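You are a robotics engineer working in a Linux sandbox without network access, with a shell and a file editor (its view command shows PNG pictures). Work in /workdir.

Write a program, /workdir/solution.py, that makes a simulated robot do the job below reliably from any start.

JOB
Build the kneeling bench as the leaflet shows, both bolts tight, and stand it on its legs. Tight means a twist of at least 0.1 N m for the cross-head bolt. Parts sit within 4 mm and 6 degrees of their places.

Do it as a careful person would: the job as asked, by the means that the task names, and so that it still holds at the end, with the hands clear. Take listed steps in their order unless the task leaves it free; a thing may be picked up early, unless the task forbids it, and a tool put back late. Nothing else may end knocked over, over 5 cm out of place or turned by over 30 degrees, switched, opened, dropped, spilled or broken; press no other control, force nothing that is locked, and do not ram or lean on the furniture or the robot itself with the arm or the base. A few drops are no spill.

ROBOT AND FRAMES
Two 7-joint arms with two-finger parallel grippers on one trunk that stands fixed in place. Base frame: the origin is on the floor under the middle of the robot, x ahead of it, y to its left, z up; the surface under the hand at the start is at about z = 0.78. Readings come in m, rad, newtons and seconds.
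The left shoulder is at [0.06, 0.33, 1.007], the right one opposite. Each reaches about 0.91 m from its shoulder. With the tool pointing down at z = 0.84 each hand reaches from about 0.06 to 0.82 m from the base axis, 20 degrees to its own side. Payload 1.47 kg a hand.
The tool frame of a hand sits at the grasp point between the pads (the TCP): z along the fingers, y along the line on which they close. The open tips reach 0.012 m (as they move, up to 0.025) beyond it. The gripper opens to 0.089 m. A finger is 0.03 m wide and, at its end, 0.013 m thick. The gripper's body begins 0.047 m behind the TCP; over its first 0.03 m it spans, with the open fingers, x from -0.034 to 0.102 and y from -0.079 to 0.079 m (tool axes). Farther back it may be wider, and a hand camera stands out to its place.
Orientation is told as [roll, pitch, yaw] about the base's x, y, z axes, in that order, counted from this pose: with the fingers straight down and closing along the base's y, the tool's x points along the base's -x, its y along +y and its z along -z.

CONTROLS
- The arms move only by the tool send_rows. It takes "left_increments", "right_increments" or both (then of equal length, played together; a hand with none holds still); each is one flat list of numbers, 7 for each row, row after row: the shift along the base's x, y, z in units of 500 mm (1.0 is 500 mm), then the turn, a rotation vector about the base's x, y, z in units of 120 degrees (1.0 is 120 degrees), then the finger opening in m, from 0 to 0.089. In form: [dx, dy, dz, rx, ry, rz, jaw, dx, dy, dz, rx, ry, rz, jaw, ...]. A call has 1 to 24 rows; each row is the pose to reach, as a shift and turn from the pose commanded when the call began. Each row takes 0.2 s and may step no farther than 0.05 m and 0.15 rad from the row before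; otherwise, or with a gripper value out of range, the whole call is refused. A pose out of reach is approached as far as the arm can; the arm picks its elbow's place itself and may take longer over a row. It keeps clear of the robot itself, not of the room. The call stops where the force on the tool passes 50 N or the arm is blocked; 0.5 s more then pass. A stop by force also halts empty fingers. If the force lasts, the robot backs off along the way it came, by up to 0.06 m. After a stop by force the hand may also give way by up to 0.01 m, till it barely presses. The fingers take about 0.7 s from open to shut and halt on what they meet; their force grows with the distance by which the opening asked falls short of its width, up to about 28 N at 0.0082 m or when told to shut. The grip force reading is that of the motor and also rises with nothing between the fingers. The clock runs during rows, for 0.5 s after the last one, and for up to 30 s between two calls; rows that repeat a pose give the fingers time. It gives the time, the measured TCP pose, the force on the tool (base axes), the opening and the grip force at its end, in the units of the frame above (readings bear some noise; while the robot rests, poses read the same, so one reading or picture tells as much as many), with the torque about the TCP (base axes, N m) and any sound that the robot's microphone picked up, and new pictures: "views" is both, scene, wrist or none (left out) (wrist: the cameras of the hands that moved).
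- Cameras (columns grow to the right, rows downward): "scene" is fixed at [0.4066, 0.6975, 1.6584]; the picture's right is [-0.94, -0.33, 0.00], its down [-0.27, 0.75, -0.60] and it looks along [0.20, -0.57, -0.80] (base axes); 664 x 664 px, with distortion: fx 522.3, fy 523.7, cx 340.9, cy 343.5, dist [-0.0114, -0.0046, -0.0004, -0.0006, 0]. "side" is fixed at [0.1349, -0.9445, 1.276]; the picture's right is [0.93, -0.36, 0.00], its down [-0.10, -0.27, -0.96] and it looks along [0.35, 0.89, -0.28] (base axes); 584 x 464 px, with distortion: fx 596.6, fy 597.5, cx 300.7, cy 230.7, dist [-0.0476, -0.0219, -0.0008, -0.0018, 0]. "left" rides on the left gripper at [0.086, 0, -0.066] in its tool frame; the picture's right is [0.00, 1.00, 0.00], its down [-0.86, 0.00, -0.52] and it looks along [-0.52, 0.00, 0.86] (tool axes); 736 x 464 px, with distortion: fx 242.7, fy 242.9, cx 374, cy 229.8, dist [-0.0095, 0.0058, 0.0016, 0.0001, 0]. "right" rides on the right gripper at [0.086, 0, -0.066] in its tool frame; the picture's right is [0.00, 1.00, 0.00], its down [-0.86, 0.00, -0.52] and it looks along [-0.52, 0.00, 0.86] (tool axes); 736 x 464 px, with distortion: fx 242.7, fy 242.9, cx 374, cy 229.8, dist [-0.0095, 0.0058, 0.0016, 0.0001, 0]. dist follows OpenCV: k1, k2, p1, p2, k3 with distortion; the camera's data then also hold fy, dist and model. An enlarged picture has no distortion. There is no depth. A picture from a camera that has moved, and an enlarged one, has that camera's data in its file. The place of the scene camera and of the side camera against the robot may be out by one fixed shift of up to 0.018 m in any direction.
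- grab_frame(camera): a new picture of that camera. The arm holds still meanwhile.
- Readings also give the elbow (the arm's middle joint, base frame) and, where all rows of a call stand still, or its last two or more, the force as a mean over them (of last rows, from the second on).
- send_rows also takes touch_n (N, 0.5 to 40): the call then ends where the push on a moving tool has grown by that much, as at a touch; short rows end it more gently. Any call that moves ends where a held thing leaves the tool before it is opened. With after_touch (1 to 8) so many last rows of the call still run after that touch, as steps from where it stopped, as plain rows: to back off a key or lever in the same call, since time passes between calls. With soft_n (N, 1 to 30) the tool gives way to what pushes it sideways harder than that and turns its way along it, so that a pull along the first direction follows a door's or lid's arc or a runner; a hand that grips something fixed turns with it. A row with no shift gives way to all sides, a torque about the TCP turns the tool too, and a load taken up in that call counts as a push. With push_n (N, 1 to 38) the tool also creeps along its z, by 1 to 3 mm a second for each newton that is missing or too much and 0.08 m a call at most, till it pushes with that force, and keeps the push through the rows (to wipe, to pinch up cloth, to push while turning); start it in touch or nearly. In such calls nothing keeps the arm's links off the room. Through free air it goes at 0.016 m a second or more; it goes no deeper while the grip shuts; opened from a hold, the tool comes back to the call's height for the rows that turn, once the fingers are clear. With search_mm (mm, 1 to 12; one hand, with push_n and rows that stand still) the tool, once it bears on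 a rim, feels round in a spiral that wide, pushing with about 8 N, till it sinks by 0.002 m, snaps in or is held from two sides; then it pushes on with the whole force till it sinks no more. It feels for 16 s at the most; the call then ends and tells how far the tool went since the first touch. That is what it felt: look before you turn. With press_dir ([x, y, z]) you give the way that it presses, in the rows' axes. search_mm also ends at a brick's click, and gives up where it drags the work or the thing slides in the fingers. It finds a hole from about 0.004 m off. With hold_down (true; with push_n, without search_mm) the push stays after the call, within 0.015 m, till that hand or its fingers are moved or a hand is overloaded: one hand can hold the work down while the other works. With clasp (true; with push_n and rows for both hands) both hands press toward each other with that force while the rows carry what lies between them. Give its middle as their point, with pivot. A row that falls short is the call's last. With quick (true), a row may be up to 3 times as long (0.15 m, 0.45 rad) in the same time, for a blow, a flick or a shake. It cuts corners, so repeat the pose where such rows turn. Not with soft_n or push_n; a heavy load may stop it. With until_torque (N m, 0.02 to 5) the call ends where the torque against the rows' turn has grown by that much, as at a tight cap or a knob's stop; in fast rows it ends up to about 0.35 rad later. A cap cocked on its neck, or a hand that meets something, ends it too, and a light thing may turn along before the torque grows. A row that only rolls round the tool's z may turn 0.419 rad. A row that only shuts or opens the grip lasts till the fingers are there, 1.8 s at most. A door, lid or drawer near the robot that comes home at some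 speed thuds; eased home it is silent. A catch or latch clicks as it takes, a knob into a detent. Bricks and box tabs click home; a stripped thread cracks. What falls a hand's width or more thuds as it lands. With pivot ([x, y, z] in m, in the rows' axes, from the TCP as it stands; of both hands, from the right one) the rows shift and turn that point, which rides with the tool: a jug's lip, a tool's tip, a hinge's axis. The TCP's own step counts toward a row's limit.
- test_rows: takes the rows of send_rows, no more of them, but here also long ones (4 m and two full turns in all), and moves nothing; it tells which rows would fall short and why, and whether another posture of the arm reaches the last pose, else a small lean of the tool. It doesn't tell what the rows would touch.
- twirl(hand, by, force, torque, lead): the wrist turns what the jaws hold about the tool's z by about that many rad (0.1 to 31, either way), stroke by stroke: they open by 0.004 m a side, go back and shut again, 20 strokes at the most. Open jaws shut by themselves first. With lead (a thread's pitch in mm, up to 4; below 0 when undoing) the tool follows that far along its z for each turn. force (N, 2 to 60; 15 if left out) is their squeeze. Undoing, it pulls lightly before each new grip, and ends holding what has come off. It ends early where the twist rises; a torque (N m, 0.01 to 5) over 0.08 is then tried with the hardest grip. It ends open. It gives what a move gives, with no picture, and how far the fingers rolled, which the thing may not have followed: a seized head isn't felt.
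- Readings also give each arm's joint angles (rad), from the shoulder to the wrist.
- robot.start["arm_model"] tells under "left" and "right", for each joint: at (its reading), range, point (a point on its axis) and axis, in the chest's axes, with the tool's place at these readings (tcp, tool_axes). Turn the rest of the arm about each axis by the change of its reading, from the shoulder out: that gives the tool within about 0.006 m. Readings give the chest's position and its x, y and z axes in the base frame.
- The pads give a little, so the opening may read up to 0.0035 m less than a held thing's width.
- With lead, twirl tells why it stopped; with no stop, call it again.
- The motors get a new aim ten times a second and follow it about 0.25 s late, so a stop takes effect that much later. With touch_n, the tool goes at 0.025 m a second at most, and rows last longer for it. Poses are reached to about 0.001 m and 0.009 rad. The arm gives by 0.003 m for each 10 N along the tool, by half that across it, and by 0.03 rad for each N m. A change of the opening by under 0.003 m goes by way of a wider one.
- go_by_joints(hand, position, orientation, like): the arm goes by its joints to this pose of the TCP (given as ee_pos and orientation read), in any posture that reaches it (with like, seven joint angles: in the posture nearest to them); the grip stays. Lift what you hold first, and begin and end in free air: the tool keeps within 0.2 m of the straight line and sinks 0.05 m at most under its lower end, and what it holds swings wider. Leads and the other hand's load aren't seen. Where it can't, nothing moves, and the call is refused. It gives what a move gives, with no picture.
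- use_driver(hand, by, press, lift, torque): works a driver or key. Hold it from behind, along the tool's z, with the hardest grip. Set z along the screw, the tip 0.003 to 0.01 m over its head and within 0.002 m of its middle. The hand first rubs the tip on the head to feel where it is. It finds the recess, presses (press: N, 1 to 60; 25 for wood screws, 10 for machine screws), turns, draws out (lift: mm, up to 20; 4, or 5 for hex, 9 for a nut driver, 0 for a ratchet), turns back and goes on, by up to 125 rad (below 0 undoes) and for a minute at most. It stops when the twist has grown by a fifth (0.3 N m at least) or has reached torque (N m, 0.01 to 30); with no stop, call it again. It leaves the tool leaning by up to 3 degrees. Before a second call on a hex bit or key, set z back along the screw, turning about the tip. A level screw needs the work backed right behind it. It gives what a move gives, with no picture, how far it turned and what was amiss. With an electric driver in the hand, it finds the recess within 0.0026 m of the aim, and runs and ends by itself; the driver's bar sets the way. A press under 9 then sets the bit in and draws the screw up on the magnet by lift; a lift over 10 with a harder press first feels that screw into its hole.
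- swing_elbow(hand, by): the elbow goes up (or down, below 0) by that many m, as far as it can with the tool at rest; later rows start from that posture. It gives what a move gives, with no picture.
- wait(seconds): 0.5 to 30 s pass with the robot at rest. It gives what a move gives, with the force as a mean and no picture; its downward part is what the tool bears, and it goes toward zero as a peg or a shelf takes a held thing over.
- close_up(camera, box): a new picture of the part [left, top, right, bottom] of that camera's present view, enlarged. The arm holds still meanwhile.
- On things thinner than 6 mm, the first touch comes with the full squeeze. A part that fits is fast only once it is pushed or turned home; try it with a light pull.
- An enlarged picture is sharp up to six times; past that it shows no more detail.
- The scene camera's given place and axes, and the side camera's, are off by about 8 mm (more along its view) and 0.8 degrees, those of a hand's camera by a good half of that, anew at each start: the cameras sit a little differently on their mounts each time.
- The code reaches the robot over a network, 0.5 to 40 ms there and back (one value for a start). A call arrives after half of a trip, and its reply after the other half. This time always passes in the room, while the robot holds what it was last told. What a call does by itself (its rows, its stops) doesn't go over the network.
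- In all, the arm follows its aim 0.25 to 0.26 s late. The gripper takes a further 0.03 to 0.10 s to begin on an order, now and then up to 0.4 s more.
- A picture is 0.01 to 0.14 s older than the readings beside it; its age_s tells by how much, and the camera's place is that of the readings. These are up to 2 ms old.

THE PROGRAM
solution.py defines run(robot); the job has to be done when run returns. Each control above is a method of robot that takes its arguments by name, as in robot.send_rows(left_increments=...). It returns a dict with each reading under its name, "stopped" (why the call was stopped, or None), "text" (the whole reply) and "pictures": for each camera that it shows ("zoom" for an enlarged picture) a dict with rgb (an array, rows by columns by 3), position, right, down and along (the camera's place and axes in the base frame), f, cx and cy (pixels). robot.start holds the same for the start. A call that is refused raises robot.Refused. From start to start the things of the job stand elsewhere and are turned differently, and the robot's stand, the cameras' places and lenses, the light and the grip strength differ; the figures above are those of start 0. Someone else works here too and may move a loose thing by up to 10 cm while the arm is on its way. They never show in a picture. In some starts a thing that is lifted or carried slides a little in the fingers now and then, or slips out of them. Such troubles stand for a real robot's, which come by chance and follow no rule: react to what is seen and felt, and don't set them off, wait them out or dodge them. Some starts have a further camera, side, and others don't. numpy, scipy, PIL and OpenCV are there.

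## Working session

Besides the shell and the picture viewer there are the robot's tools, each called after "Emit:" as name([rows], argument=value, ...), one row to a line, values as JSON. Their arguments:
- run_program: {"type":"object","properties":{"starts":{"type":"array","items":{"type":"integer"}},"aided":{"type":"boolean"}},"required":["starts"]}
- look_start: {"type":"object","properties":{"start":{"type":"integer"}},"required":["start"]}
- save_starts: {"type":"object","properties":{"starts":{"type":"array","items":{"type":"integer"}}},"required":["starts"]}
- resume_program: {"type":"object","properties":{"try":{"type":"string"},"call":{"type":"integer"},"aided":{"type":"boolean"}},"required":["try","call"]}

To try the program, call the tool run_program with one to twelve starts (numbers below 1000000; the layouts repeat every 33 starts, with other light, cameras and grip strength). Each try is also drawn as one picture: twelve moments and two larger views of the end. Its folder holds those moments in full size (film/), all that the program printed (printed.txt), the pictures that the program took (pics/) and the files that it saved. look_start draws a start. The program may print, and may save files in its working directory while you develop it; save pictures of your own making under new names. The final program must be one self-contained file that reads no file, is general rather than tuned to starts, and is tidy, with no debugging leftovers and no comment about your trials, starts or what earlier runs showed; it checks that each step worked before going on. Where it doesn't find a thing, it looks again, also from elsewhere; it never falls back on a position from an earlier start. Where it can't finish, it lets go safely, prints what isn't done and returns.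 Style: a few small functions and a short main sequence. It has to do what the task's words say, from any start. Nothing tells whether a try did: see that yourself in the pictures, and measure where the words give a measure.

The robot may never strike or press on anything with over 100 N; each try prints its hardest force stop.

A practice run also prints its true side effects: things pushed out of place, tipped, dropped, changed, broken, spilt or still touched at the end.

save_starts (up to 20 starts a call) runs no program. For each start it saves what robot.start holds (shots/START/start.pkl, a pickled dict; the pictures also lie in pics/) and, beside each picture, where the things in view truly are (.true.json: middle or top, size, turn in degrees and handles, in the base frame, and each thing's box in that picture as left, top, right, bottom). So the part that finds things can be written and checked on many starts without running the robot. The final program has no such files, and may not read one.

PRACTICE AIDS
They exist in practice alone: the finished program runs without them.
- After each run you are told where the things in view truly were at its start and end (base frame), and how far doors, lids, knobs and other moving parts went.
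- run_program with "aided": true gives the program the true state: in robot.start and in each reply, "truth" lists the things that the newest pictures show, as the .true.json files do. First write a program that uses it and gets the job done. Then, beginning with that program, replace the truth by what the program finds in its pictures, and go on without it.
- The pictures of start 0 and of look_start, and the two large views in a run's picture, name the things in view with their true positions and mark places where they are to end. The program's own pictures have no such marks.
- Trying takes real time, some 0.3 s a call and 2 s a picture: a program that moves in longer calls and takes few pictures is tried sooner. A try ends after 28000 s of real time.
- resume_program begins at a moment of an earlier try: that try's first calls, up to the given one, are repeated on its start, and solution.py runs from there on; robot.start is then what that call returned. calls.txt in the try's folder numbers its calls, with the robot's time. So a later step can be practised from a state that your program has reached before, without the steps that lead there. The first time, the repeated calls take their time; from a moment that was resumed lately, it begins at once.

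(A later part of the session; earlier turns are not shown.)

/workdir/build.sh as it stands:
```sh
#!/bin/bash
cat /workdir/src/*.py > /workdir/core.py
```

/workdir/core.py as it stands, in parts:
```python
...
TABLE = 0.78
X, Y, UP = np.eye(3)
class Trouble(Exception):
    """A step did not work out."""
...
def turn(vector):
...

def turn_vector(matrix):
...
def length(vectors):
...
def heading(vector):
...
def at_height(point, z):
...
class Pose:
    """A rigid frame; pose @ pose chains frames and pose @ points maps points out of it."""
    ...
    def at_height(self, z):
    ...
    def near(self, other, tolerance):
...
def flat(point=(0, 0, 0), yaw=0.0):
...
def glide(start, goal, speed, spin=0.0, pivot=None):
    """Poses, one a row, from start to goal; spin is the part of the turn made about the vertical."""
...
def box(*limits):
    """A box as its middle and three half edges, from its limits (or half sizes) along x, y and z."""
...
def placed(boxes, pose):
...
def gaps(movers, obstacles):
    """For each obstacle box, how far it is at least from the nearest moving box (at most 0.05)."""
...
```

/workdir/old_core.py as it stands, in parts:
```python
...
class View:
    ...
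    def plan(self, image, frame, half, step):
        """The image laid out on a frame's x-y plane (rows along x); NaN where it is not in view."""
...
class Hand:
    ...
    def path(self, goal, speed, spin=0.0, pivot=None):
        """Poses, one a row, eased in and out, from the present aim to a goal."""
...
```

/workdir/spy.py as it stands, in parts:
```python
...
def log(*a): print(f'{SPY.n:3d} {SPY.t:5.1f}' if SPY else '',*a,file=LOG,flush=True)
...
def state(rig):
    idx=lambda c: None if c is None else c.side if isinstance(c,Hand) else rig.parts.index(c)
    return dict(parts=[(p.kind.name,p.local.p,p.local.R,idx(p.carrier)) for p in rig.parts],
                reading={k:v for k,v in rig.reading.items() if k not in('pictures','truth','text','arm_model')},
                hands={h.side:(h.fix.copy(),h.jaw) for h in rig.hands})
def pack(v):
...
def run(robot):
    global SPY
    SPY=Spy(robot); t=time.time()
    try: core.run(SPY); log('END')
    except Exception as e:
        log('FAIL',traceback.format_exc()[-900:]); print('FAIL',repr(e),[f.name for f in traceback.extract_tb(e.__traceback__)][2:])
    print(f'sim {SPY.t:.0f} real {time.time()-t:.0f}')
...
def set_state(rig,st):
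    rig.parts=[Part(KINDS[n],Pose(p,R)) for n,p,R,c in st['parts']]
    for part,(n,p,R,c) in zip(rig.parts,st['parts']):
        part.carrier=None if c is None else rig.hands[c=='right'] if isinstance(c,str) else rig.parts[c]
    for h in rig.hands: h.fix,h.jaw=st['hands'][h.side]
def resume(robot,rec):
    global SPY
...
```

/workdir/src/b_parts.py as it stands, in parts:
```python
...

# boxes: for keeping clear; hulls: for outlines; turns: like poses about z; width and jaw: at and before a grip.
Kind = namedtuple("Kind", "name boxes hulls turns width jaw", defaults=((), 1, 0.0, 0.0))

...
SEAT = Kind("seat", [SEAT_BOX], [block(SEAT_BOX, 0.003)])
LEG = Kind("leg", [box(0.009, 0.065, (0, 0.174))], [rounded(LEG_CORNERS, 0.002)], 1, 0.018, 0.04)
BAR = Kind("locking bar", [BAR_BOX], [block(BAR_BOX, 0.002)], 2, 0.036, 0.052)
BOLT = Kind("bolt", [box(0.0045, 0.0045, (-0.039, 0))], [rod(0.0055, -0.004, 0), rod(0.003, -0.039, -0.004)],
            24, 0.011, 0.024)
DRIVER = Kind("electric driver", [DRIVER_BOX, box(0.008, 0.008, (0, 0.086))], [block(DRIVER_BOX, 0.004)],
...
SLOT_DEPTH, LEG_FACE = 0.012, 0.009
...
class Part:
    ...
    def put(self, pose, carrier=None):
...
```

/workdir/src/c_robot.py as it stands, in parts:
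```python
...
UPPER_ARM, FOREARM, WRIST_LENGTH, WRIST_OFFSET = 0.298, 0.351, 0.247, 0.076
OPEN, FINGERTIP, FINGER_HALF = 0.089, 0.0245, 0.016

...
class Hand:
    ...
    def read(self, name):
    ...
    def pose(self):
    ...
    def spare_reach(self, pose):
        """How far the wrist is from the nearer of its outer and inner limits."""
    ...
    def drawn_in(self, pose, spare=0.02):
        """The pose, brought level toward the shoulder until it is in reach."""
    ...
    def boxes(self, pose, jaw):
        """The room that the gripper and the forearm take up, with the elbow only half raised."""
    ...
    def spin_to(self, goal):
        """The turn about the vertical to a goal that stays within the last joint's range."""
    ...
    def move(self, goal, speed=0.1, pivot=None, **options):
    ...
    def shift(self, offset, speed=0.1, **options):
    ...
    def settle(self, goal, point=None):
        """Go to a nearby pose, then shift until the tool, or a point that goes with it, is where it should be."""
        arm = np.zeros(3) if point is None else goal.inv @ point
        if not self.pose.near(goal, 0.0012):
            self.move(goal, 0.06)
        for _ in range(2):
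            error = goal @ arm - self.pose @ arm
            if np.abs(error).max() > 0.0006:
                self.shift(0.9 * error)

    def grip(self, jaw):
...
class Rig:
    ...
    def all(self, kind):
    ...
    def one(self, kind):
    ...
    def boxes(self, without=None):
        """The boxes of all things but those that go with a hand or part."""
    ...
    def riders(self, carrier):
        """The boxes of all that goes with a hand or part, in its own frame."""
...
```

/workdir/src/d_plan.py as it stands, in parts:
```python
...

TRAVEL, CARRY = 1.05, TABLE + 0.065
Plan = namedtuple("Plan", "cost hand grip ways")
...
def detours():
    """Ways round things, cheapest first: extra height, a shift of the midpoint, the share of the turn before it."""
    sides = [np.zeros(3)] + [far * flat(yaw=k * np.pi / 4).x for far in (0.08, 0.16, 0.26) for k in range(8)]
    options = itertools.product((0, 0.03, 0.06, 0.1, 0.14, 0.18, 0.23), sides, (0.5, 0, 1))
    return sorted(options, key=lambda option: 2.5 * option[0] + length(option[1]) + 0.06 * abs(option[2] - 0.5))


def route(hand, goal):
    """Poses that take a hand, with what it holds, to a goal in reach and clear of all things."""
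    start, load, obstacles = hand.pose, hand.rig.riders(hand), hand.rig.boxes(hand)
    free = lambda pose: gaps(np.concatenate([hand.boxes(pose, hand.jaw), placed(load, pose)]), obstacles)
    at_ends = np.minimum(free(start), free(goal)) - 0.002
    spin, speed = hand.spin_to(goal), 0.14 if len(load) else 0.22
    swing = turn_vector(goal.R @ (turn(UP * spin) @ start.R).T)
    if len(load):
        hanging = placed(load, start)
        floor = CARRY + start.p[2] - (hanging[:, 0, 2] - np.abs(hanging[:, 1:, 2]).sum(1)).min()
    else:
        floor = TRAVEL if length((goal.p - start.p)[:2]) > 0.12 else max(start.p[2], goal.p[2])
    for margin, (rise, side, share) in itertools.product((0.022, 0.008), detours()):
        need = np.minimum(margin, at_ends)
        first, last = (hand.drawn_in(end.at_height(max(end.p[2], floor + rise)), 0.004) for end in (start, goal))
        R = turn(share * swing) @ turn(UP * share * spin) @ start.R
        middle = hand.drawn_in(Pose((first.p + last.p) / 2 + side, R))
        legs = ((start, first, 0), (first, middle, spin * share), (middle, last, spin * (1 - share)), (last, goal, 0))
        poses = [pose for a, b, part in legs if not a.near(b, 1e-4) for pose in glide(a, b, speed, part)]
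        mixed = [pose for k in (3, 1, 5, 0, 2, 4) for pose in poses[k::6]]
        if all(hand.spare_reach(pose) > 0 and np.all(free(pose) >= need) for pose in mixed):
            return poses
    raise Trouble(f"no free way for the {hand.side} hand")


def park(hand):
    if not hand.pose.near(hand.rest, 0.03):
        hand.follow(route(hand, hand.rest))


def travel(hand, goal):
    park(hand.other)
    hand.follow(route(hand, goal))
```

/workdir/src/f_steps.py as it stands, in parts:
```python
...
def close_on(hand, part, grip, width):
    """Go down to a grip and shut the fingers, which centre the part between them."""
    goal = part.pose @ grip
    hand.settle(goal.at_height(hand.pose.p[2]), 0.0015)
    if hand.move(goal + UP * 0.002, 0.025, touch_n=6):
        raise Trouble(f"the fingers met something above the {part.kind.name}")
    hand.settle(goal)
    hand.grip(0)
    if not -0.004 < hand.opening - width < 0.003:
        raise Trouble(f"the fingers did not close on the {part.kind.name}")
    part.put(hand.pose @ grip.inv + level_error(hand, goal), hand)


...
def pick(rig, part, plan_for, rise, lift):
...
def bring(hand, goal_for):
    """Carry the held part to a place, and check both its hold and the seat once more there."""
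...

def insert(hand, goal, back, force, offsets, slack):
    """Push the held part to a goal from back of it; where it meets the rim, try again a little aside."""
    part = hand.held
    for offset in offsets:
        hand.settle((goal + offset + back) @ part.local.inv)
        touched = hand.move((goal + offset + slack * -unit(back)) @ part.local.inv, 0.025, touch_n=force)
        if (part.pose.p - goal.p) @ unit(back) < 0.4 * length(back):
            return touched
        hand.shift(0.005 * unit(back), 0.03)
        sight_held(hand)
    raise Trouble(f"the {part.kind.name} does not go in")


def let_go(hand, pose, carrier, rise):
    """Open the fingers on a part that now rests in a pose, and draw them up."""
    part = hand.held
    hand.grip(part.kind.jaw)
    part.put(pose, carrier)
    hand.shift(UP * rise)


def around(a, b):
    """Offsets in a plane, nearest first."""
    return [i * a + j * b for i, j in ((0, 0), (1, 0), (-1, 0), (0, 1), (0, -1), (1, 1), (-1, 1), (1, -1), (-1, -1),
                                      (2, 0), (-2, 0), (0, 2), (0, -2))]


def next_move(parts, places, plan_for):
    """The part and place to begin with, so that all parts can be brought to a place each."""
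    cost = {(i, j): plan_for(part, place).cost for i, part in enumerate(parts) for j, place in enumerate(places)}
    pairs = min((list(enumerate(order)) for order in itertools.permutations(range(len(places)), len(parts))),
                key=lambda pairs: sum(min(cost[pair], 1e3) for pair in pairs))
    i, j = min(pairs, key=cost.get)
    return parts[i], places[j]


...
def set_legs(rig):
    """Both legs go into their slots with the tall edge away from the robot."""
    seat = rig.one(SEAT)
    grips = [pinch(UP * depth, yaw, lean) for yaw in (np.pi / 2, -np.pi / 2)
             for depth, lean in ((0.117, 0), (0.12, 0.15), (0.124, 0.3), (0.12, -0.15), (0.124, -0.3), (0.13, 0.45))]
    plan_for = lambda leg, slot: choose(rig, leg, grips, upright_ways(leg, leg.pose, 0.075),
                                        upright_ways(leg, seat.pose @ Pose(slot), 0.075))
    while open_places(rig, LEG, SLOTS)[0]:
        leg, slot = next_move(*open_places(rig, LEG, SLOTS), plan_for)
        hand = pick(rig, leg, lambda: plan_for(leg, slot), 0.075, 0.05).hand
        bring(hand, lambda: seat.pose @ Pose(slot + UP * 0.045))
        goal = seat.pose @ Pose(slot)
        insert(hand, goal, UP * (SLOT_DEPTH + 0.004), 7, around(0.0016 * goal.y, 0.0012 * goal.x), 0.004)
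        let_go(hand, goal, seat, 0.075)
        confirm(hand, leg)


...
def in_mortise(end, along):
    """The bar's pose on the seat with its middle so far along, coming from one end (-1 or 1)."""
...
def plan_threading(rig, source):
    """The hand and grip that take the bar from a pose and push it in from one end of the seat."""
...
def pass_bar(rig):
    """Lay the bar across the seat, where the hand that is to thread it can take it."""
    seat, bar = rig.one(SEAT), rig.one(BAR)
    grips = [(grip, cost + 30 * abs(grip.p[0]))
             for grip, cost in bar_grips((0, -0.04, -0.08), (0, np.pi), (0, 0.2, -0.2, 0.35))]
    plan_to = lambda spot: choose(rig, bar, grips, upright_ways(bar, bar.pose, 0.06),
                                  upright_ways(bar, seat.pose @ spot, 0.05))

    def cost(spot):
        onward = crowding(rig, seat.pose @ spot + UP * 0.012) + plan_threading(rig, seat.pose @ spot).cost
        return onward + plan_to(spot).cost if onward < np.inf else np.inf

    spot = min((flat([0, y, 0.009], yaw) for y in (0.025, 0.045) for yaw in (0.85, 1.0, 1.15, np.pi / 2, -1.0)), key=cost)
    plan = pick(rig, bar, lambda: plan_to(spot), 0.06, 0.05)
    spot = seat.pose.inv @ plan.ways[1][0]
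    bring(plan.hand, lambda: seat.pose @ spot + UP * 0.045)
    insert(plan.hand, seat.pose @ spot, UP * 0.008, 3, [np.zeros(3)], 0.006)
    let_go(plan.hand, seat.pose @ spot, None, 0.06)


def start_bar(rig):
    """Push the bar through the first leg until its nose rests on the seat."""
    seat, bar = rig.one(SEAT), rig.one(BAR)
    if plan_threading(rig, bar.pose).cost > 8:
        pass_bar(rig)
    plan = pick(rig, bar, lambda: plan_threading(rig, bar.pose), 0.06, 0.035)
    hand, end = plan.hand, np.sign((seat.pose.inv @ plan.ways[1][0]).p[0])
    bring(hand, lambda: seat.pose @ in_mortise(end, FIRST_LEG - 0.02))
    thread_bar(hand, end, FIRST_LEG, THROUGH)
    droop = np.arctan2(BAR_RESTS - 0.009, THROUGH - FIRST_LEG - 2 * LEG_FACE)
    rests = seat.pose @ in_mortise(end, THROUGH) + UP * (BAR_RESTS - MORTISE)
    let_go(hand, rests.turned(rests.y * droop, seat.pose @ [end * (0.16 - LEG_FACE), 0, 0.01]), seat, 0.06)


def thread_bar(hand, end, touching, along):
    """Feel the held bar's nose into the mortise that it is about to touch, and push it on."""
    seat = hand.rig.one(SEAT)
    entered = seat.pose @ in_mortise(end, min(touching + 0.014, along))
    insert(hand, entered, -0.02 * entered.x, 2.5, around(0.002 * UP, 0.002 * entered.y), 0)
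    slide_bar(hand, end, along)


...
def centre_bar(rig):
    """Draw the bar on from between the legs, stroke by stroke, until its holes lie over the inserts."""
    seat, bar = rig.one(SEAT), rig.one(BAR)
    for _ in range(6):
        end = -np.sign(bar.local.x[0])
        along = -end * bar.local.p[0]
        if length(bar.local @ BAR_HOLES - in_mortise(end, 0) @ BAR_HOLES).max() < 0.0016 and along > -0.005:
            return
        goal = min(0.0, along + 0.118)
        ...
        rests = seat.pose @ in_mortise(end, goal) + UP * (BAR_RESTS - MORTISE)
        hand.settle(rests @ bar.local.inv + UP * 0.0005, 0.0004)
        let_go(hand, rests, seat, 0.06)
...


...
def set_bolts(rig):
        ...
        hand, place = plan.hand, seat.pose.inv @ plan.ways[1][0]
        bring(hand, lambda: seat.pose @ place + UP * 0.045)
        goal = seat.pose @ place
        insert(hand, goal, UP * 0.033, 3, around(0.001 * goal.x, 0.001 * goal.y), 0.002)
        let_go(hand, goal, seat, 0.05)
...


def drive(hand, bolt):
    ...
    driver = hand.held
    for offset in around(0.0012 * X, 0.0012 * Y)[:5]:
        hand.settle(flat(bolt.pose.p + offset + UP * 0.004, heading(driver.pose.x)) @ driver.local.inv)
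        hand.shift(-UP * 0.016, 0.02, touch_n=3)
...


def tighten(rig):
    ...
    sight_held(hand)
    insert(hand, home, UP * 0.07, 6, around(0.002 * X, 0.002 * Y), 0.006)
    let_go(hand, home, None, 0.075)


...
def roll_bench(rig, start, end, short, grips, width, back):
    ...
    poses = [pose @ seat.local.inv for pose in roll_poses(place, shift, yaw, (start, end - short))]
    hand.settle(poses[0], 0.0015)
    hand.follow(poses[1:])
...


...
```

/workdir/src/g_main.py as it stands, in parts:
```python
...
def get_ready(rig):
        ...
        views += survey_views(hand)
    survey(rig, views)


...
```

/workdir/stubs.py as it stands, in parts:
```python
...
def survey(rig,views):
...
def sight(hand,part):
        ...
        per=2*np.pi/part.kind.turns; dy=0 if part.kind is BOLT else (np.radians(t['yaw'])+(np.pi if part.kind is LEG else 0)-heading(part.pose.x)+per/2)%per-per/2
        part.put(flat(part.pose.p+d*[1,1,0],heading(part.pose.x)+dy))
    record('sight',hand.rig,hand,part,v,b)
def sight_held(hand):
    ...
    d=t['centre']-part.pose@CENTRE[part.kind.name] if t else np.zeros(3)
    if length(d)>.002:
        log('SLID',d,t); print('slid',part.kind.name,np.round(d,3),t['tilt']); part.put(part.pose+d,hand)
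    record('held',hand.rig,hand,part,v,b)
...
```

Emit:
resume_program(try="022_start6", call=62, aided=true)

```text
start 6: the program ran to its end; ended at 214 s after 44 calls; force stops 0; side effects: kb leg0 is still touched; picture: runs/026_start6/film.png
truly, at the start (base frame, m): bench seat middle [0.366, 0.062, 0.79], turned -93.0 degrees; bench leg middle [0.576, 0.197, 0.881], turned -85.0 degrees; bench leg middle [0.582, 0.127, 0.881], turned 95.0 degrees; locking bar middle [0.634, 0.339, 0.789], turned 1.0 degrees; cross-head bolt middle [0.508, 0.0, 0.799], turned 33.0 degrees; cross-head bolt middle [0.651, 0.294, 0.799], turned 29.0 degrees; electric cross screwdriver middle [0.36, 0.415, 0.939], turned 1.0 degrees; cross screwdriver middle [0.443, 0.417, 0.881], turned 1.0 degrees; way bar (green end pushed in: it drives in; red: o middle [0.36, 0.411, 0.888], slid to 0.005 (shut -0.005, open 0.005); electric cross screwdriver shaft middle [0.359, 0.416, 0.835], turned to 0.0 degrees (shut 0.0, open 360.0); tool block middle [0.402, 0.417, 0.815], turned 1.0 degrees; leg holder middle [0.581, 0.137, 0.795], turned -85.0 degrees
truly, at the end (base frame, m): bench seat middle [0.356, 0.065, 0.79], turned -95.0 degrees; bench leg middle [0.372, 0.224, 0.897], turned -95.0 degrees; bench leg middle [0.582, 0.127, 0.881], turned 95.0 degrees; locking bar middle [0.634, 0.339, 0.789], turned 1.0 degrees; cross-head bolt middle [0.508, 0.0, 0.799], turned 33.0 degrees; cross-head bolt middle [0.651, 0.294, 0.799], turned 29.0 degrees; electric cross screwdriver middle [0.36, 0.415, 0.939], turned 1.0 degrees; way bar (green end pushed in: it drives in; red: o middle [0.36, 0.411, 0.888], slid to 0.005 (shut -0.005, open 0.005);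 cross screwdriver middle [0.443, 0.417, 0.881], turned 1.0 degrees; electric cross screwdriver shaft middle [0.359, 0.416, 0.835], turned to 0.0 degrees (shut 0.0, open 360.0); tool block middle [0.402, 0.417, 0.815], turned 1.0 degrees; leg holder middle [0.581, 0.137, 0.795], turned -85.0 degrees; left prop table drawer middle [0.622, 0.288, 0.663], slid to 0.0 (shut 0.0, open 0.705)
truly, parts that move: way bar (green end pushed in: it drives in; red: o slides from -5 (shut) to 5 (open) mm: 5 at the start, 5 to 5 on the way, 5 at the end; electric cross screwdriver shaft turns from 0 (shut) to 360 (open) degrees: 0 at the start, 0 to 0 on the way, 0 at the end; left prop table drawer slides from 0 (shut) to 705 (open) mm: 0 at the start, 0 to 0 on the way, 0 at the end
```

```bash
cd /workdir && grep -v "{'touch" runs/026_start6/log.txt | sed 's/.*first touch//; s/; the commanded.*//' | cut -c1-230
```

```text
: [0.0018, 0.0012, -0.0007]
  4 126.6 search 0 0 [ 2.  -2.8 -1. ] [ -0.  -2. -22.]
  6 127.5 err [ 1.7 -1.2  0. ] yaw 86.5/-94.0 tilt 0.0/0 err [ 0.8  0.3 -0.9] yaw 84.7/-95.0 tilt 0.2/0
: [0.0015, 0.0015, -0.0069]
 10 147.0 search -1.5 0 [-0.  -1.5  3.8] [ 3. -4. -1.]
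 12 148.0 err [1.7 0.8 0. ] yaw 86.5/-94.0 tilt 0.0/0 err [ 3.7  0.1 -2.2] yaw 86.8/-93.0 tilt 0.2/6
: [0.0009, 0.002, -0.0006]
 14 166.7 search 0 2.5 [0.  2.  3.3] [  3.  17. -26.]
 16 167.6 err [3.7 0.8 0. ] yaw 86.5/-95.0 tilt 0.0/0 err [ 3.3  0.2 -3.4] yaw 85.0/-95.0 tilt 1.0/6
: [-0.0008, -0.0026, -0.011] stopped in row 2 (left hand): it sank and bears again, or is held from two sides
 20 173.4 search 1.5 -2 [ 0.8 -3.1  2.6] [ -5.  -7. -19.]
 22 174.3 err [ 3.7 -0.2  0. ] yaw 86.5/-95.0 tilt 0.0/0 err [ 3.7  0.2 -3.7] yaw 85.5/-95.0 tilt 0.5/6
: [-0.0037, 0.002, -0.0009]
 24 193.6 search 0 -2 [-0.5  1.8  1.9] [  4.  14. -36.]
 26 194.5 err [ 9.7 -3.2  0. ] yaw 86.5/-95.0 tilt 0.0/0 err [ 3.1  0.2 -3.7] yaw 83.7/-96.0 tilt 0.2/6
: [-0.0003, -0.0004, -0.0067] stopped in row 2 (left hand): it sank and bears again, or is held from two sides
 29 199.6 search 2 2 [2.8 1.3 1.7] [ -0.  -5. -31.]
 31 200.5 err [ 9.7 -3.2  0. ] yaw 86.5/-95.0 tilt 0.0/0 err [ 3.  -0.1 -3.9] yaw 84.7/-95.0 tilt 0.3/6
: [0.0005, 0.0009, -0.0077] stopped in row 2 (left hand): it sank and bears again, or is held from two sides
 35 206.8 search -2 -1.5 [ 2.  -3.1  2. ] [ -4. -16. -31.]
 37 207.7 err [ 9.7 -3.2  0. ] yaw 86.5/-95.0 tilt 0.0/0 err [ 3.8 -0.5 -4.1] yaw 84.7/-95.0 tilt 0.9/6
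: [-0.0007, -0.0006, -0.0073] stopped in row 2 (left hand): it sank and bears again, or is held from two sides
 40 212.6 search 1 0 [ 2.7 -1.1  1.9] [ -0. -17. -27.]
 42 213.5 err [ 9.7 -3.2  0. ] yaw 86.5/-95.0 tilt 0.0/0 err [ 3.8 -0.4 -3.7] yaw 84.9/-95.0 tilt 1.1/6
```

```bash
cd /workdir && python - <<'EOF'
import re
s=open('src/c_robot.py').read()
s=s.replace('''        for _ in range(2):
            error = goal @ arm - self.pose @ arm
            if np.abs(error).max() > 0.0006:
                self.shift(0.9 * error)
''','''        error = goal @ arm - self.pose @ arm
        if np.abs(error).max() > 0.0006:
            self.shift(0.9 * error)
''')
s=s.replace('''OPEN, FINGERTIP''','''TRUNK = np.array([box((-0.1, 0.17), (side * 0.22, side * 0.44), (0.7, 1.35)) for side in (-1, 1)])
OPEN, FINGERTIP''')
open('src/c_robot.py','w').write(s)

s=open('src/d_plan.py').read()
s=s.replace("TRAVEL, CARRY = 1.05, TABLE + 0.065","TRAVEL, CARRY = 1.05, TABLE + 0.04")
a=s.index('def route('); b=s.index('def park(')
s=s[:a]+'''def route(hand, goal):
    """Poses that take a hand to a goal, in reach and clear of all things, with its load over the table."""
    rig, start = hand.rig, hand.pose
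    load, obstacles = rig.riders(hand), rig.boxes(hand)

    def room(pose):
        carried = placed(load, pose)
        free = gaps(np.concatenate([hand.boxes(pose, hand.jaw), carried]), obstacles)
        if not len(load):
            return free
        return np.r_[free, gaps(carried, TRUNK), 0.07 - (rig.front.inv @ carried[0, 0])[1]]

    if len(load):
        hanging = placed(load, start)
        floor = CARRY + start.p[2] - (hanging[:, 0, 2] - np.abs(hanging[:, 1:, 2]).sum(1)).min()
    else:
        floor = TRAVEL if length((goal.p - start.p)[:2]) > 0.12 else max(start.p[2], goal.p[2])
    at_ends = np.minimum(room(start), room(goal)) - 0.002
    spin, speed = hand.spin_to(goal), 0.12 if len(load) else 0.22
    swing = turn_vector(goal.R @ (turn(UP * spin) @ start.R).T)
    for margin, (rise, side, share) in itertools.product((0.018, 0.008), detours()):
        first, last = (hand.drawn_in(end.at_height(max(end.p[2], floor + rise)), 0.004) for end in (start, goal))
        R = turn(share * swing) @ turn(UP * share * spin) @ start.R
        middle = hand.drawn_in(Pose((first.p + last.p) / 2 + side, R))
        legs = ((start, first, 0), (first, middle, spin * share), (middle, last, spin * (1 - share)), (last, goal, 0))
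        poses = [pose for a, b, part in legs if not a.near(b, 1e-4) for pose in glide(a, b, speed, part)]
        mixed = [pose for k in (3, 1, 5, 0, 2, 4) for pose in poses[k::6]]
        if all(hand.spare_reach(pose) > 0 and np.all(room(pose) >= np.minimum(margin, at_ends)) for pose in mixed):
            return poses
    raise Trouble(f"no free way for the {hand.side} hand")


'''+s[b:]
s=s.replace("(0, 0.03, 0.06, 0.1, 0.14, 0.18, 0.23)","(0, 0.015, 0.035, 0.06, 0.1, 0.14, 0.175, 0.23)")
open('src/d_plan.py','w').write(s)

s=open('src/f_steps.py').read()
a=s.index('def insert('); b=s.index('def let_go(')
s=s[:a]+'''def insert(hand, goal, way, depth, force, offsets):
    """Feel the held part into an opening that begins so deep before a goal; on the rim, try a little aside."""
    part = hand.held
    to_go = lambda: (goal.p - part.pose.p) @ way
    for offset in offsets:
        before = goal + (offset - way * (depth + 0.003))
        hand.settle(before @ part.local.inv, before @ part.kind.lead)
        hand.shift(way * (to_go() - depth + 0.007), 0.015, touch_n=force)
        if to_go() < depth - 0.0045:
            hand.shift(way * (to_go() + 0.001), 0.025, touch_n=1.5 * force)
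            return
        hand.shift(way * (to_go() - depth - 0.003))
    raise Trouble(f"the {part.kind.name} does not go in")


'''+s[b:]
a=s.index('def around('); b=s.index('def next_move(')
s=s[:a]+'''def around(a, b, count):
    """Offsets in steps of two vectors, nearest first."""
    steps = sorted(itertools.product(range(-3, 4), repeat=2), key=lambda step: np.hypot(step[0], 1.1 * step[1]))
    return [i * a + j * b for i, j in steps[:1] + steps[:count]]


'''+s[b:]
s=s.replace("pick(rig, leg, lambda: plan_for(leg, slot), 0.075, 0.05)","pick(rig, leg, lambda: plan_for(leg, slot), 0.075, 0.031)")
s=s.replace("seat.pose @ Pose(slot + UP * 0.045))","seat.pose @ Pose(slot + UP * 0.032))")
s=s.replace("insert(hand, goal, UP * (SLOT_DEPTH + 0.004), 7, around(0.0016 * goal.y, 0.0012 * goal.x), 0.004)","insert(hand, goal, -UP, SLOT_DEPTH, 3.5, around(0.0006 * goal.x, 0.0013 * goal.y, 21))")
s=s.replace('''    plan = pick(rig, bar, lambda: plan_to(spot), 0.06, 0.05)''','''    plan = pick(rig, bar, lambda: plan_to(spot), 0.06, 0.03)''')
s=s.replace('''seat.pose @ spot + UP * 0.045)
    insert(plan.hand, seat.pose @ spot, UP * 0.008, 3, [np.zeros(3)], 0.006)
''','''seat.pose @ spot + UP * 0.025)
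    plan.hand.move((seat.pose @ spot + -UP * 0.004) @ bar.local.inv, 0.025, touch_n=3)
''')
s=s.replace("plan_threading(rig, bar.pose), 0.06, 0.035)","plan_threading(rig, bar.pose), 0.06, 0.025)")
s=s.replace("insert(hand, entered, -0.02 * entered.x, 2.5, around(0.002 * UP, 0.002 * entered.y), 0)","insert(hand, entered, entered.x, 0.014, 2.5, around(0.002 * UP, 0.002 * entered.y, 13))")
s=s.replace("in_mortise(end, min(touching + 0.014, along))","in_mortise(end, touching + 0.014)")
s=s.replace("bring(hand, lambda: seat.pose @ place + UP * 0.045)","bring(hand, lambda: seat.pose @ place + UP * 0.04)")
s=s.replace("insert(hand, goal, UP * 0.033, 3, around(0.001 * goal.x, 0.001 * goal.y), 0.002)","insert(hand, goal, -UP, 0.0295, 2.5, around(0.0008 * X, 0.0008 * Y, 13))")
s=s.replace("for offset in around(0.0012 * X, 0.0012 * Y)[:5]:","for offset in around(0.0012 * X, 0.0012 * Y, 4):")
s=s.replace('''        hand.settle(flat(bolt.pose.p + offset + UP * 0.004, heading(driver.pose.x)) @ driver.local.inv)''','''        above = flat(bolt.pose.p + offset + UP * 0.003, heading(driver.pose.x))
        hand.settle(above @ driver.local.inv, above.p)''')
s=s.replace("insert(hand, home, UP * 0.07, 6, around(0.002 * X, 0.002 * Y), 0.006)","insert(hand, home, -UP, 0.064, 3.5, around(0.002 * X, 0.002 * Y, 13))")
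s=s.replace("hand.settle(goal.at_height(hand.pose.p[2]), 0.0015)","hand.move(goal + UP * 0.035 if hand.pose.p[2] < goal.p[2] else goal.at_height(hand.pose.p[2]))").replace("    hand.move(goal + UP * 0.035 if hand.pose.p[2] < goal.p[2] else goal.at_height(hand.pose.p[2]))\n","    hand.settle(goal.at_height(hand.pose.p[2]))\n")
s=s.replace("hand.settle(rests @ bar.local.inv + UP * 0.0005, 0.0004)","hand.settle(rests @ bar.local.inv + UP * 0.0005)").replace("hand.settle(poses[0], 0.0015)","hand.settle(poses[0])")
open('src/f_steps.py','w').write(s)

s=open('src/b_parts.py').read()
s=s.replace('''width and jaw: at and before a grip.
Kind = namedtuple("Kind", "name boxes hulls turns width jaw", defaults=((), 1, 0.0, 0.0))''','''width and jaw: at and before a grip;
# lead: the point that goes into an opening first.
Kind = namedtuple("Kind", "name boxes hulls turns width jaw lead", defaults=((), 1, 0.0, 0.0, (0, 0, 0)))''')
s=s.replace("2, 0.036, 0.052)","2, 0.036, 0.052, (0.183, 0, 0))").replace("24, 0.011, 0.024)","24, 0.011, 0.024, (0, 0, -0.039))")
open('src/b_parts.py','w').write(s)
s=open('src/g_main.py').read()
s=s.replace("    survey(rig, views)\n","    rig.front = rig.one(SEAT).pose\n    survey(rig, views)\n")
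open('src/g_main.py','w').write(s)
s=open('fake.py').read()
s=s.replace("    t=time.time()\n","    t=time.time(); rig.front=rig.one(SEAT).pose\n")
open('fake.py','w').write(s)
s=open('spy.py').read()
s=s.replace("hands={h.side:(h.fix.copy(),h.jaw) for h in rig.hands})","hands={h.side:(h.fix.copy(),h.jaw) for h in rig.hands},front=(rig.front.p,rig.front.R) if hasattr(rig,'front') else None)")
s=s.replace("    for h in rig.hands: h.fix,h.jaw=st['hands'][h.side]","    for h in rig.hands: h.fix,h.jaw=st['hands'][h.side]\n    if st.get('front'): rig.front=Pose(*st['front'])")
open('spy.py','w').write(s)
s=open('stubs.py').read()
s=s.replace("        part.put(flat(part.pose.p+d*[1,1,0],heading(part.pose.x)+dy))","        if length(d)>.0015: part.put(flat(part.pose.p+d*[1,1,0],heading(part.pose.x)+dy))")
s=s.replace("    if length(d)>.002:\n        log('SLID'","    if .0008<length(d)<=.002: part.put(part.pose+(d@hand.pose.x)*hand.pose.x,hand)\n    if length(d)>.002:\n        log('SLID'")
open('stubs.py','w').write(s)
EOF
./build.sh; (python fake.py 0 2 5 8 > /tmp/a.txt & python fake.py 1 17 11 15 > /tmp/b.txt; wait); cat /tmp/a.txt /tmp/b.txt | cut -c1-60
cat > solution.py <<'EOF'
import sys; sys.path.insert(0,'/workdir')
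import stubs
from spy import run
EOF
```

```text
0 ok t=348 calls=151 cpu=19 leg:l ln0.00 r0.6 s66 | leg:l ln
2 ok t=359 calls=155 cpu=18 leg:l ln0.00 r0.6 s190 | leg:l l
5 ok t=353 calls=154 cpu=21 leg:l ln0.00 r0.4 s126 | leg:l l
8 ok t=356 calls=154 cpu=15 leg:l ln0.00 r0.5 s148 | leg:l l
1 FAIL Trouble('no free way for the right hand') t=116 calls
17 FAIL Trouble('no free way for the right hand') t=116 call
11 ok t=351 calls=152 cpu=18 leg:l ln0.00 r0.6 s139 | leg:l 
15 ok t=361 calls=156 cpu=18 leg:l ln0.00 r0.2 s184 | leg:l 
```

```bash
cd /workdir; ls; wc -l src/*.py *.py; cat build.sh; cat src/a_geometry.py src/b_parts.py
```

```text
__pycache__
build.sh
cal0.py
cal1.py
core.py
dev.py
exp_legs.py
fake.py
last.py
lay.py
lib.py
mont.py
old
old_core.py
pics
runs
shots
solution.py
spy.py
src
start0
stubs.py
x0.npy
   127 src/a_geometry.py
    70 src/b_parts.py
   210 src/c_robot.py
   100 src/d_plan.py
    78 src/e_sight.py
   368 src/f_steps.py
    27 src/g_main.py
    45 cal0.py
    32 cal1.py
   980 core.py
    47 dev.py
    38 exp_legs.py
    70 fake.py
     8 last.py
    33 lay.py
    65 lib.py
    17 mont.py
   314 old_core.py
     3 solution.py
    80 spy.py
    73 stubs.py
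  2785 total
#!/bin/bash
cat /workdir/src/*.py > /workdir/core.py
"""Builds the kneeling bench (legs, locking bar, two bolts) and stands it on its legs."""
import functools
import itertools
from collections import namedtuple

import cv2
import numpy as np
from scipy import ndimage
from scipy.optimize import least_squares
from scipy.spatial import ConvexHull
from scipy.spatial.transform import Rotation

TABLE = 0.78
X, Y, UP = np.eye(3)


class Trouble(Exception):
    """A step did not work out."""


# ---------------------------------------------------------------- geometry (m, rad)

def turn(vector):
    return Rotation.from_rotvec(vector).as_matrix()


def turn_vector(matrix):
    return Rotation.from_matrix(matrix).as_rotvec()


def length(vectors):
    return np.sqrt(np.square(vectors).sum(-1))


def unit(vectors):
    return vectors / np.maximum(length(vectors), 1e-12)[..., None]


def cross(a, b):
    return a[..., [1, 2, 0]] * b[..., [2, 0, 1]] - a[..., [2, 0, 1]] * b[..., [1, 2, 0]]


def wrap(angle):
    return (angle + np.pi) % (2 * np.pi) - np.pi


def heading(vector):
    return np.arctan2(vector[1], vector[0])


def at_height(point, z):
    return np.array([point[0], point[1], z])


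class Pose:
    """A rigid frame; pose @ pose chains frames and pose @ points maps points out of it."""

    def __init__(self, p=(0, 0, 0), R=np.eye(3)):
        self.p, self.R = np.array(p, float), np.array(R, float)

    def __matmul__(self, other):
        if isinstance(other, Pose):
            return Pose(self @ other.p, self.R @ other.R)
        return np.asarray(other, float) @ self.R.T + self.p

    def __add__(self, shift):
        return Pose(self.p + shift, self.R)

    x = property(lambda self: self.R[:, 0])
    y = property(lambda self: self.R[:, 1])
    z = property(lambda self: self.R[:, 2])
    inv = property(lambda self: Pose(-self.p @ self.R, self.R.T))

    def at_height(self, z):
        return Pose(at_height(self.p, z), self.R)

    def turned(self, vector, pivot):
        R = turn(vector)
        return Pose(pivot + R @ (self.p - pivot), R @ self.R)

    def near(self, other, tolerance):
        return length(self.p - other.p) < tolerance and length(turn_vector(self.R @ other.R.T)) < 6 * tolerance


def flat(point=(0, 0, 0), yaw=0.0):
    return Pose(point, turn(UP * yaw))


def glide(start, goal, speed, spin=0.0, pivot=None):
    """Poses, one a row, from start to goal; spin is the part of the turn made about the vertical."""
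    swing = turn_vector(goal.R @ (turn(UP * spin) @ start.R).T)
    arm = np.zeros(3) if pivot is None else start.inv @ pivot
    shift, angle = goal @ arm - start @ arm, abs(spin) + length(swing)
    rows = max((length(shift) + angle * length(arm)) / (0.2 * speed), angle / min(0.13, speed), 1e-3)
    steps = np.ones(int(np.ceil(rows)))
    if len(steps) > 2:
        steps = np.r_[0.4, steps, 0.4]
    parts = np.cumsum(steps)[:, None] / steps.sum()
    turns = turn(parts * swing) @ turn(parts * UP * spin) @ start.R
    return [Pose(start @ arm + part * shift - R @ arm, R) for part, R in zip(parts, turns)]


def box(*limits):
    """A box as its middle and three half edges, from its limits (or half sizes) along x, y and z."""
    limits = np.array([limit if np.ndim(limit) else (-limit, limit) for limit in limits], float)
    return np.vstack([limits.mean(1), np.diag(np.abs(limits[:, 1] - limits[:, 0]) / 2)])


def placed(boxes, pose):
    boxes = np.reshape(boxes, (-1, 4, 3)) @ pose.R.T
    boxes[:, 0] += pose.p
    return boxes


def gaps(movers, obstacles):
    """For each obstacle box, how far it is at least from the nearest moving box (at most 0.05)."""
    apart = movers[:, None, 0] - obstacles[None, :, 0]
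    spans = np.abs(movers[:, 1:]).sum(1)[:, None] + np.abs(obstacles[:, 1:]).sum(1)[None]
    i, j = np.nonzero((np.abs(apart) - spans).max(2) < 0.05)
    edges = np.concatenate([movers[i, 1:], obstacles[j, 1:]], 1)
    across = cross(edges[:, :3, None], edges[:, None, 3:]).reshape(-1, 9, 3)
    axes = unit(np.concatenate([edges, across + 1e-9 * edges[:, :1]], 1))
    between = np.abs(axes @ apart[i, j, :, None])[..., 0] - np.abs(axes @ edges.transpose(0, 2, 1)).sum(2)
    result = np.full(len(obstacles), 0.05)
    np.minimum.at(result, j, between.max(1))
    return result


# ---------------------------------------------------------------- the things of the job

def rounded(corners, radius):
    """The hull of a convex body with its edges rounded off."""
    corners = np.array(corners, float)
    cores = corners - radius * np.sign(corners - corners.mean(0))
    ball = unit(np.array([d for d in itertools.product((-1, 0, 1), repeat=3) if any(d)], float))
    return ConvexHull((cores[:, None] + radius * ball).reshape(-1, 3))


def block(shape, radius):
    return rounded(shape[0] + np.array(list(itertools.product((-1, 1), repeat=3))) @ shape[1:], radius)


def rod(radius, *heights):
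    angles = np.linspace(0, 2 * np.pi, 20, endpoint=False)
    return ConvexHull([(radius * np.cos(a), radius * np.sin(a), z) for a in angles for z in heights])


# boxes: for keeping clear; hulls: for outlines; turns: like poses about z; width and jaw: at and before a grip;
# lead: the point that goes into an opening first.
Kind = namedtuple("Kind", "name boxes hulls turns width jaw lead", defaults=((), 1, 0.0, 0.0, (0, 0, 0)))

# The seat's frame lies on its upturned face, x to the robot's left and y toward the robot.
SEAT_BOX, BAR_BOX = box(0.21, 0.08, (-0.02, 0)), box(0.183, 0.018, 0.009)
DRIVER_BOX = box(0.021, 0.021, (0.086, 0.22))
LEG_CORNERS = [(x, y, z) for x in (-0.009, 0.009) for y, z in ((-0.065, 0), (0.065, 0), (0.065, 0.156), (-0.065, 0.174))]
SEAT = Kind("seat", [SEAT_BOX], [block(SEAT_BOX, 0.003)])
LEG = Kind("leg", [box(0.009, 0.065, (0, 0.174))], [rounded(LEG_CORNERS, 0.002)], 1, 0.018, 0.04)
BAR = Kind("locking bar", [BAR_BOX], [block(BAR_BOX, 0.002)], 2, 0.036, 0.052, (0.183, 0, 0))
BOLT = Kind("bolt", [box(0.0045, 0.0045, (-0.039, 0))], [rod(0.0055, -0.004, 0), rod(0.003, -0.039, -0.004)],
            24, 0.011, 0.024, (0, 0, -0.039))
DRIVER = Kind("electric driver", [DRIVER_BOX, box(0.008, 0.008, (0, 0.086))], [block(DRIVER_BOX, 0.004)],
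              4, 0.042, 0.066)
HAND_DRIVER = Kind("hand driver", [box(0.016, 0.016, (0, 0.19))])
TOOL_BLOCK = Kind("tool block", [box(0.095, 0.035, (0, 0.07))])
HOLDER = Kind("leg holder", [box(0.095, 0.08, (0, 0.03))])
MAT = Kind("mat", [box(0.3, 0.065, (0, 0.125))])
TABLE_TOP = Kind("table", [box(1.5, 1.5, (-0.1, 0))])

SEAT_TOP, LEG_FOOT, DRIVER_TIP = TABLE + 0.02, TABLE + 0.014, TABLE + 0.006
SLOT_DEPTH, LEG_FACE = 0.012, 0.009
SLOTS = np.array([[-0.16, 0, -SLOT_DEPTH], [0.16, 0, -SLOT_DEPTH]])
INSERTS = np.array([[-0.085, 0, 0], [0.085, 0, 0]])
BAR_HOLES = INSERTS + UP * 0.009
MORTISE, BAR_RESTS = 0.020, 0.019
BOLT_LOOSE, BOLT_TIGHT, RECESS = 0.0375, 0.032, 0.004


class Part:
    """A thing on the table, or one that rides on a carrier: a hand or the seat."""

    def __init__(self, kind, pose):
        self.kind = kind
        self.put(pose)

    def put(self, pose, carrier=None):
        self.carrier, self.local = carrier, carrier.pose.inv @ pose if carrier else pose

    pose = property(lambda self: self.carrier.pose @ self.local if self.carrier else self.local)
    boxes = property(lambda self: placed(self.kind.boxes, self.pose))

    def goes_with(self, thing):
        return thing is self or thing is self.carrier or (isinstance(self.carrier, Part) and self.carrier.goes_with(thing))

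    def alike(self, pose):
        """The poses in which the part looks and fits the same as in this one."""
        return [pose @ flat(yaw=2 * np.pi * k / self.kind.turns) for k in range(self.kind.turns)]
```

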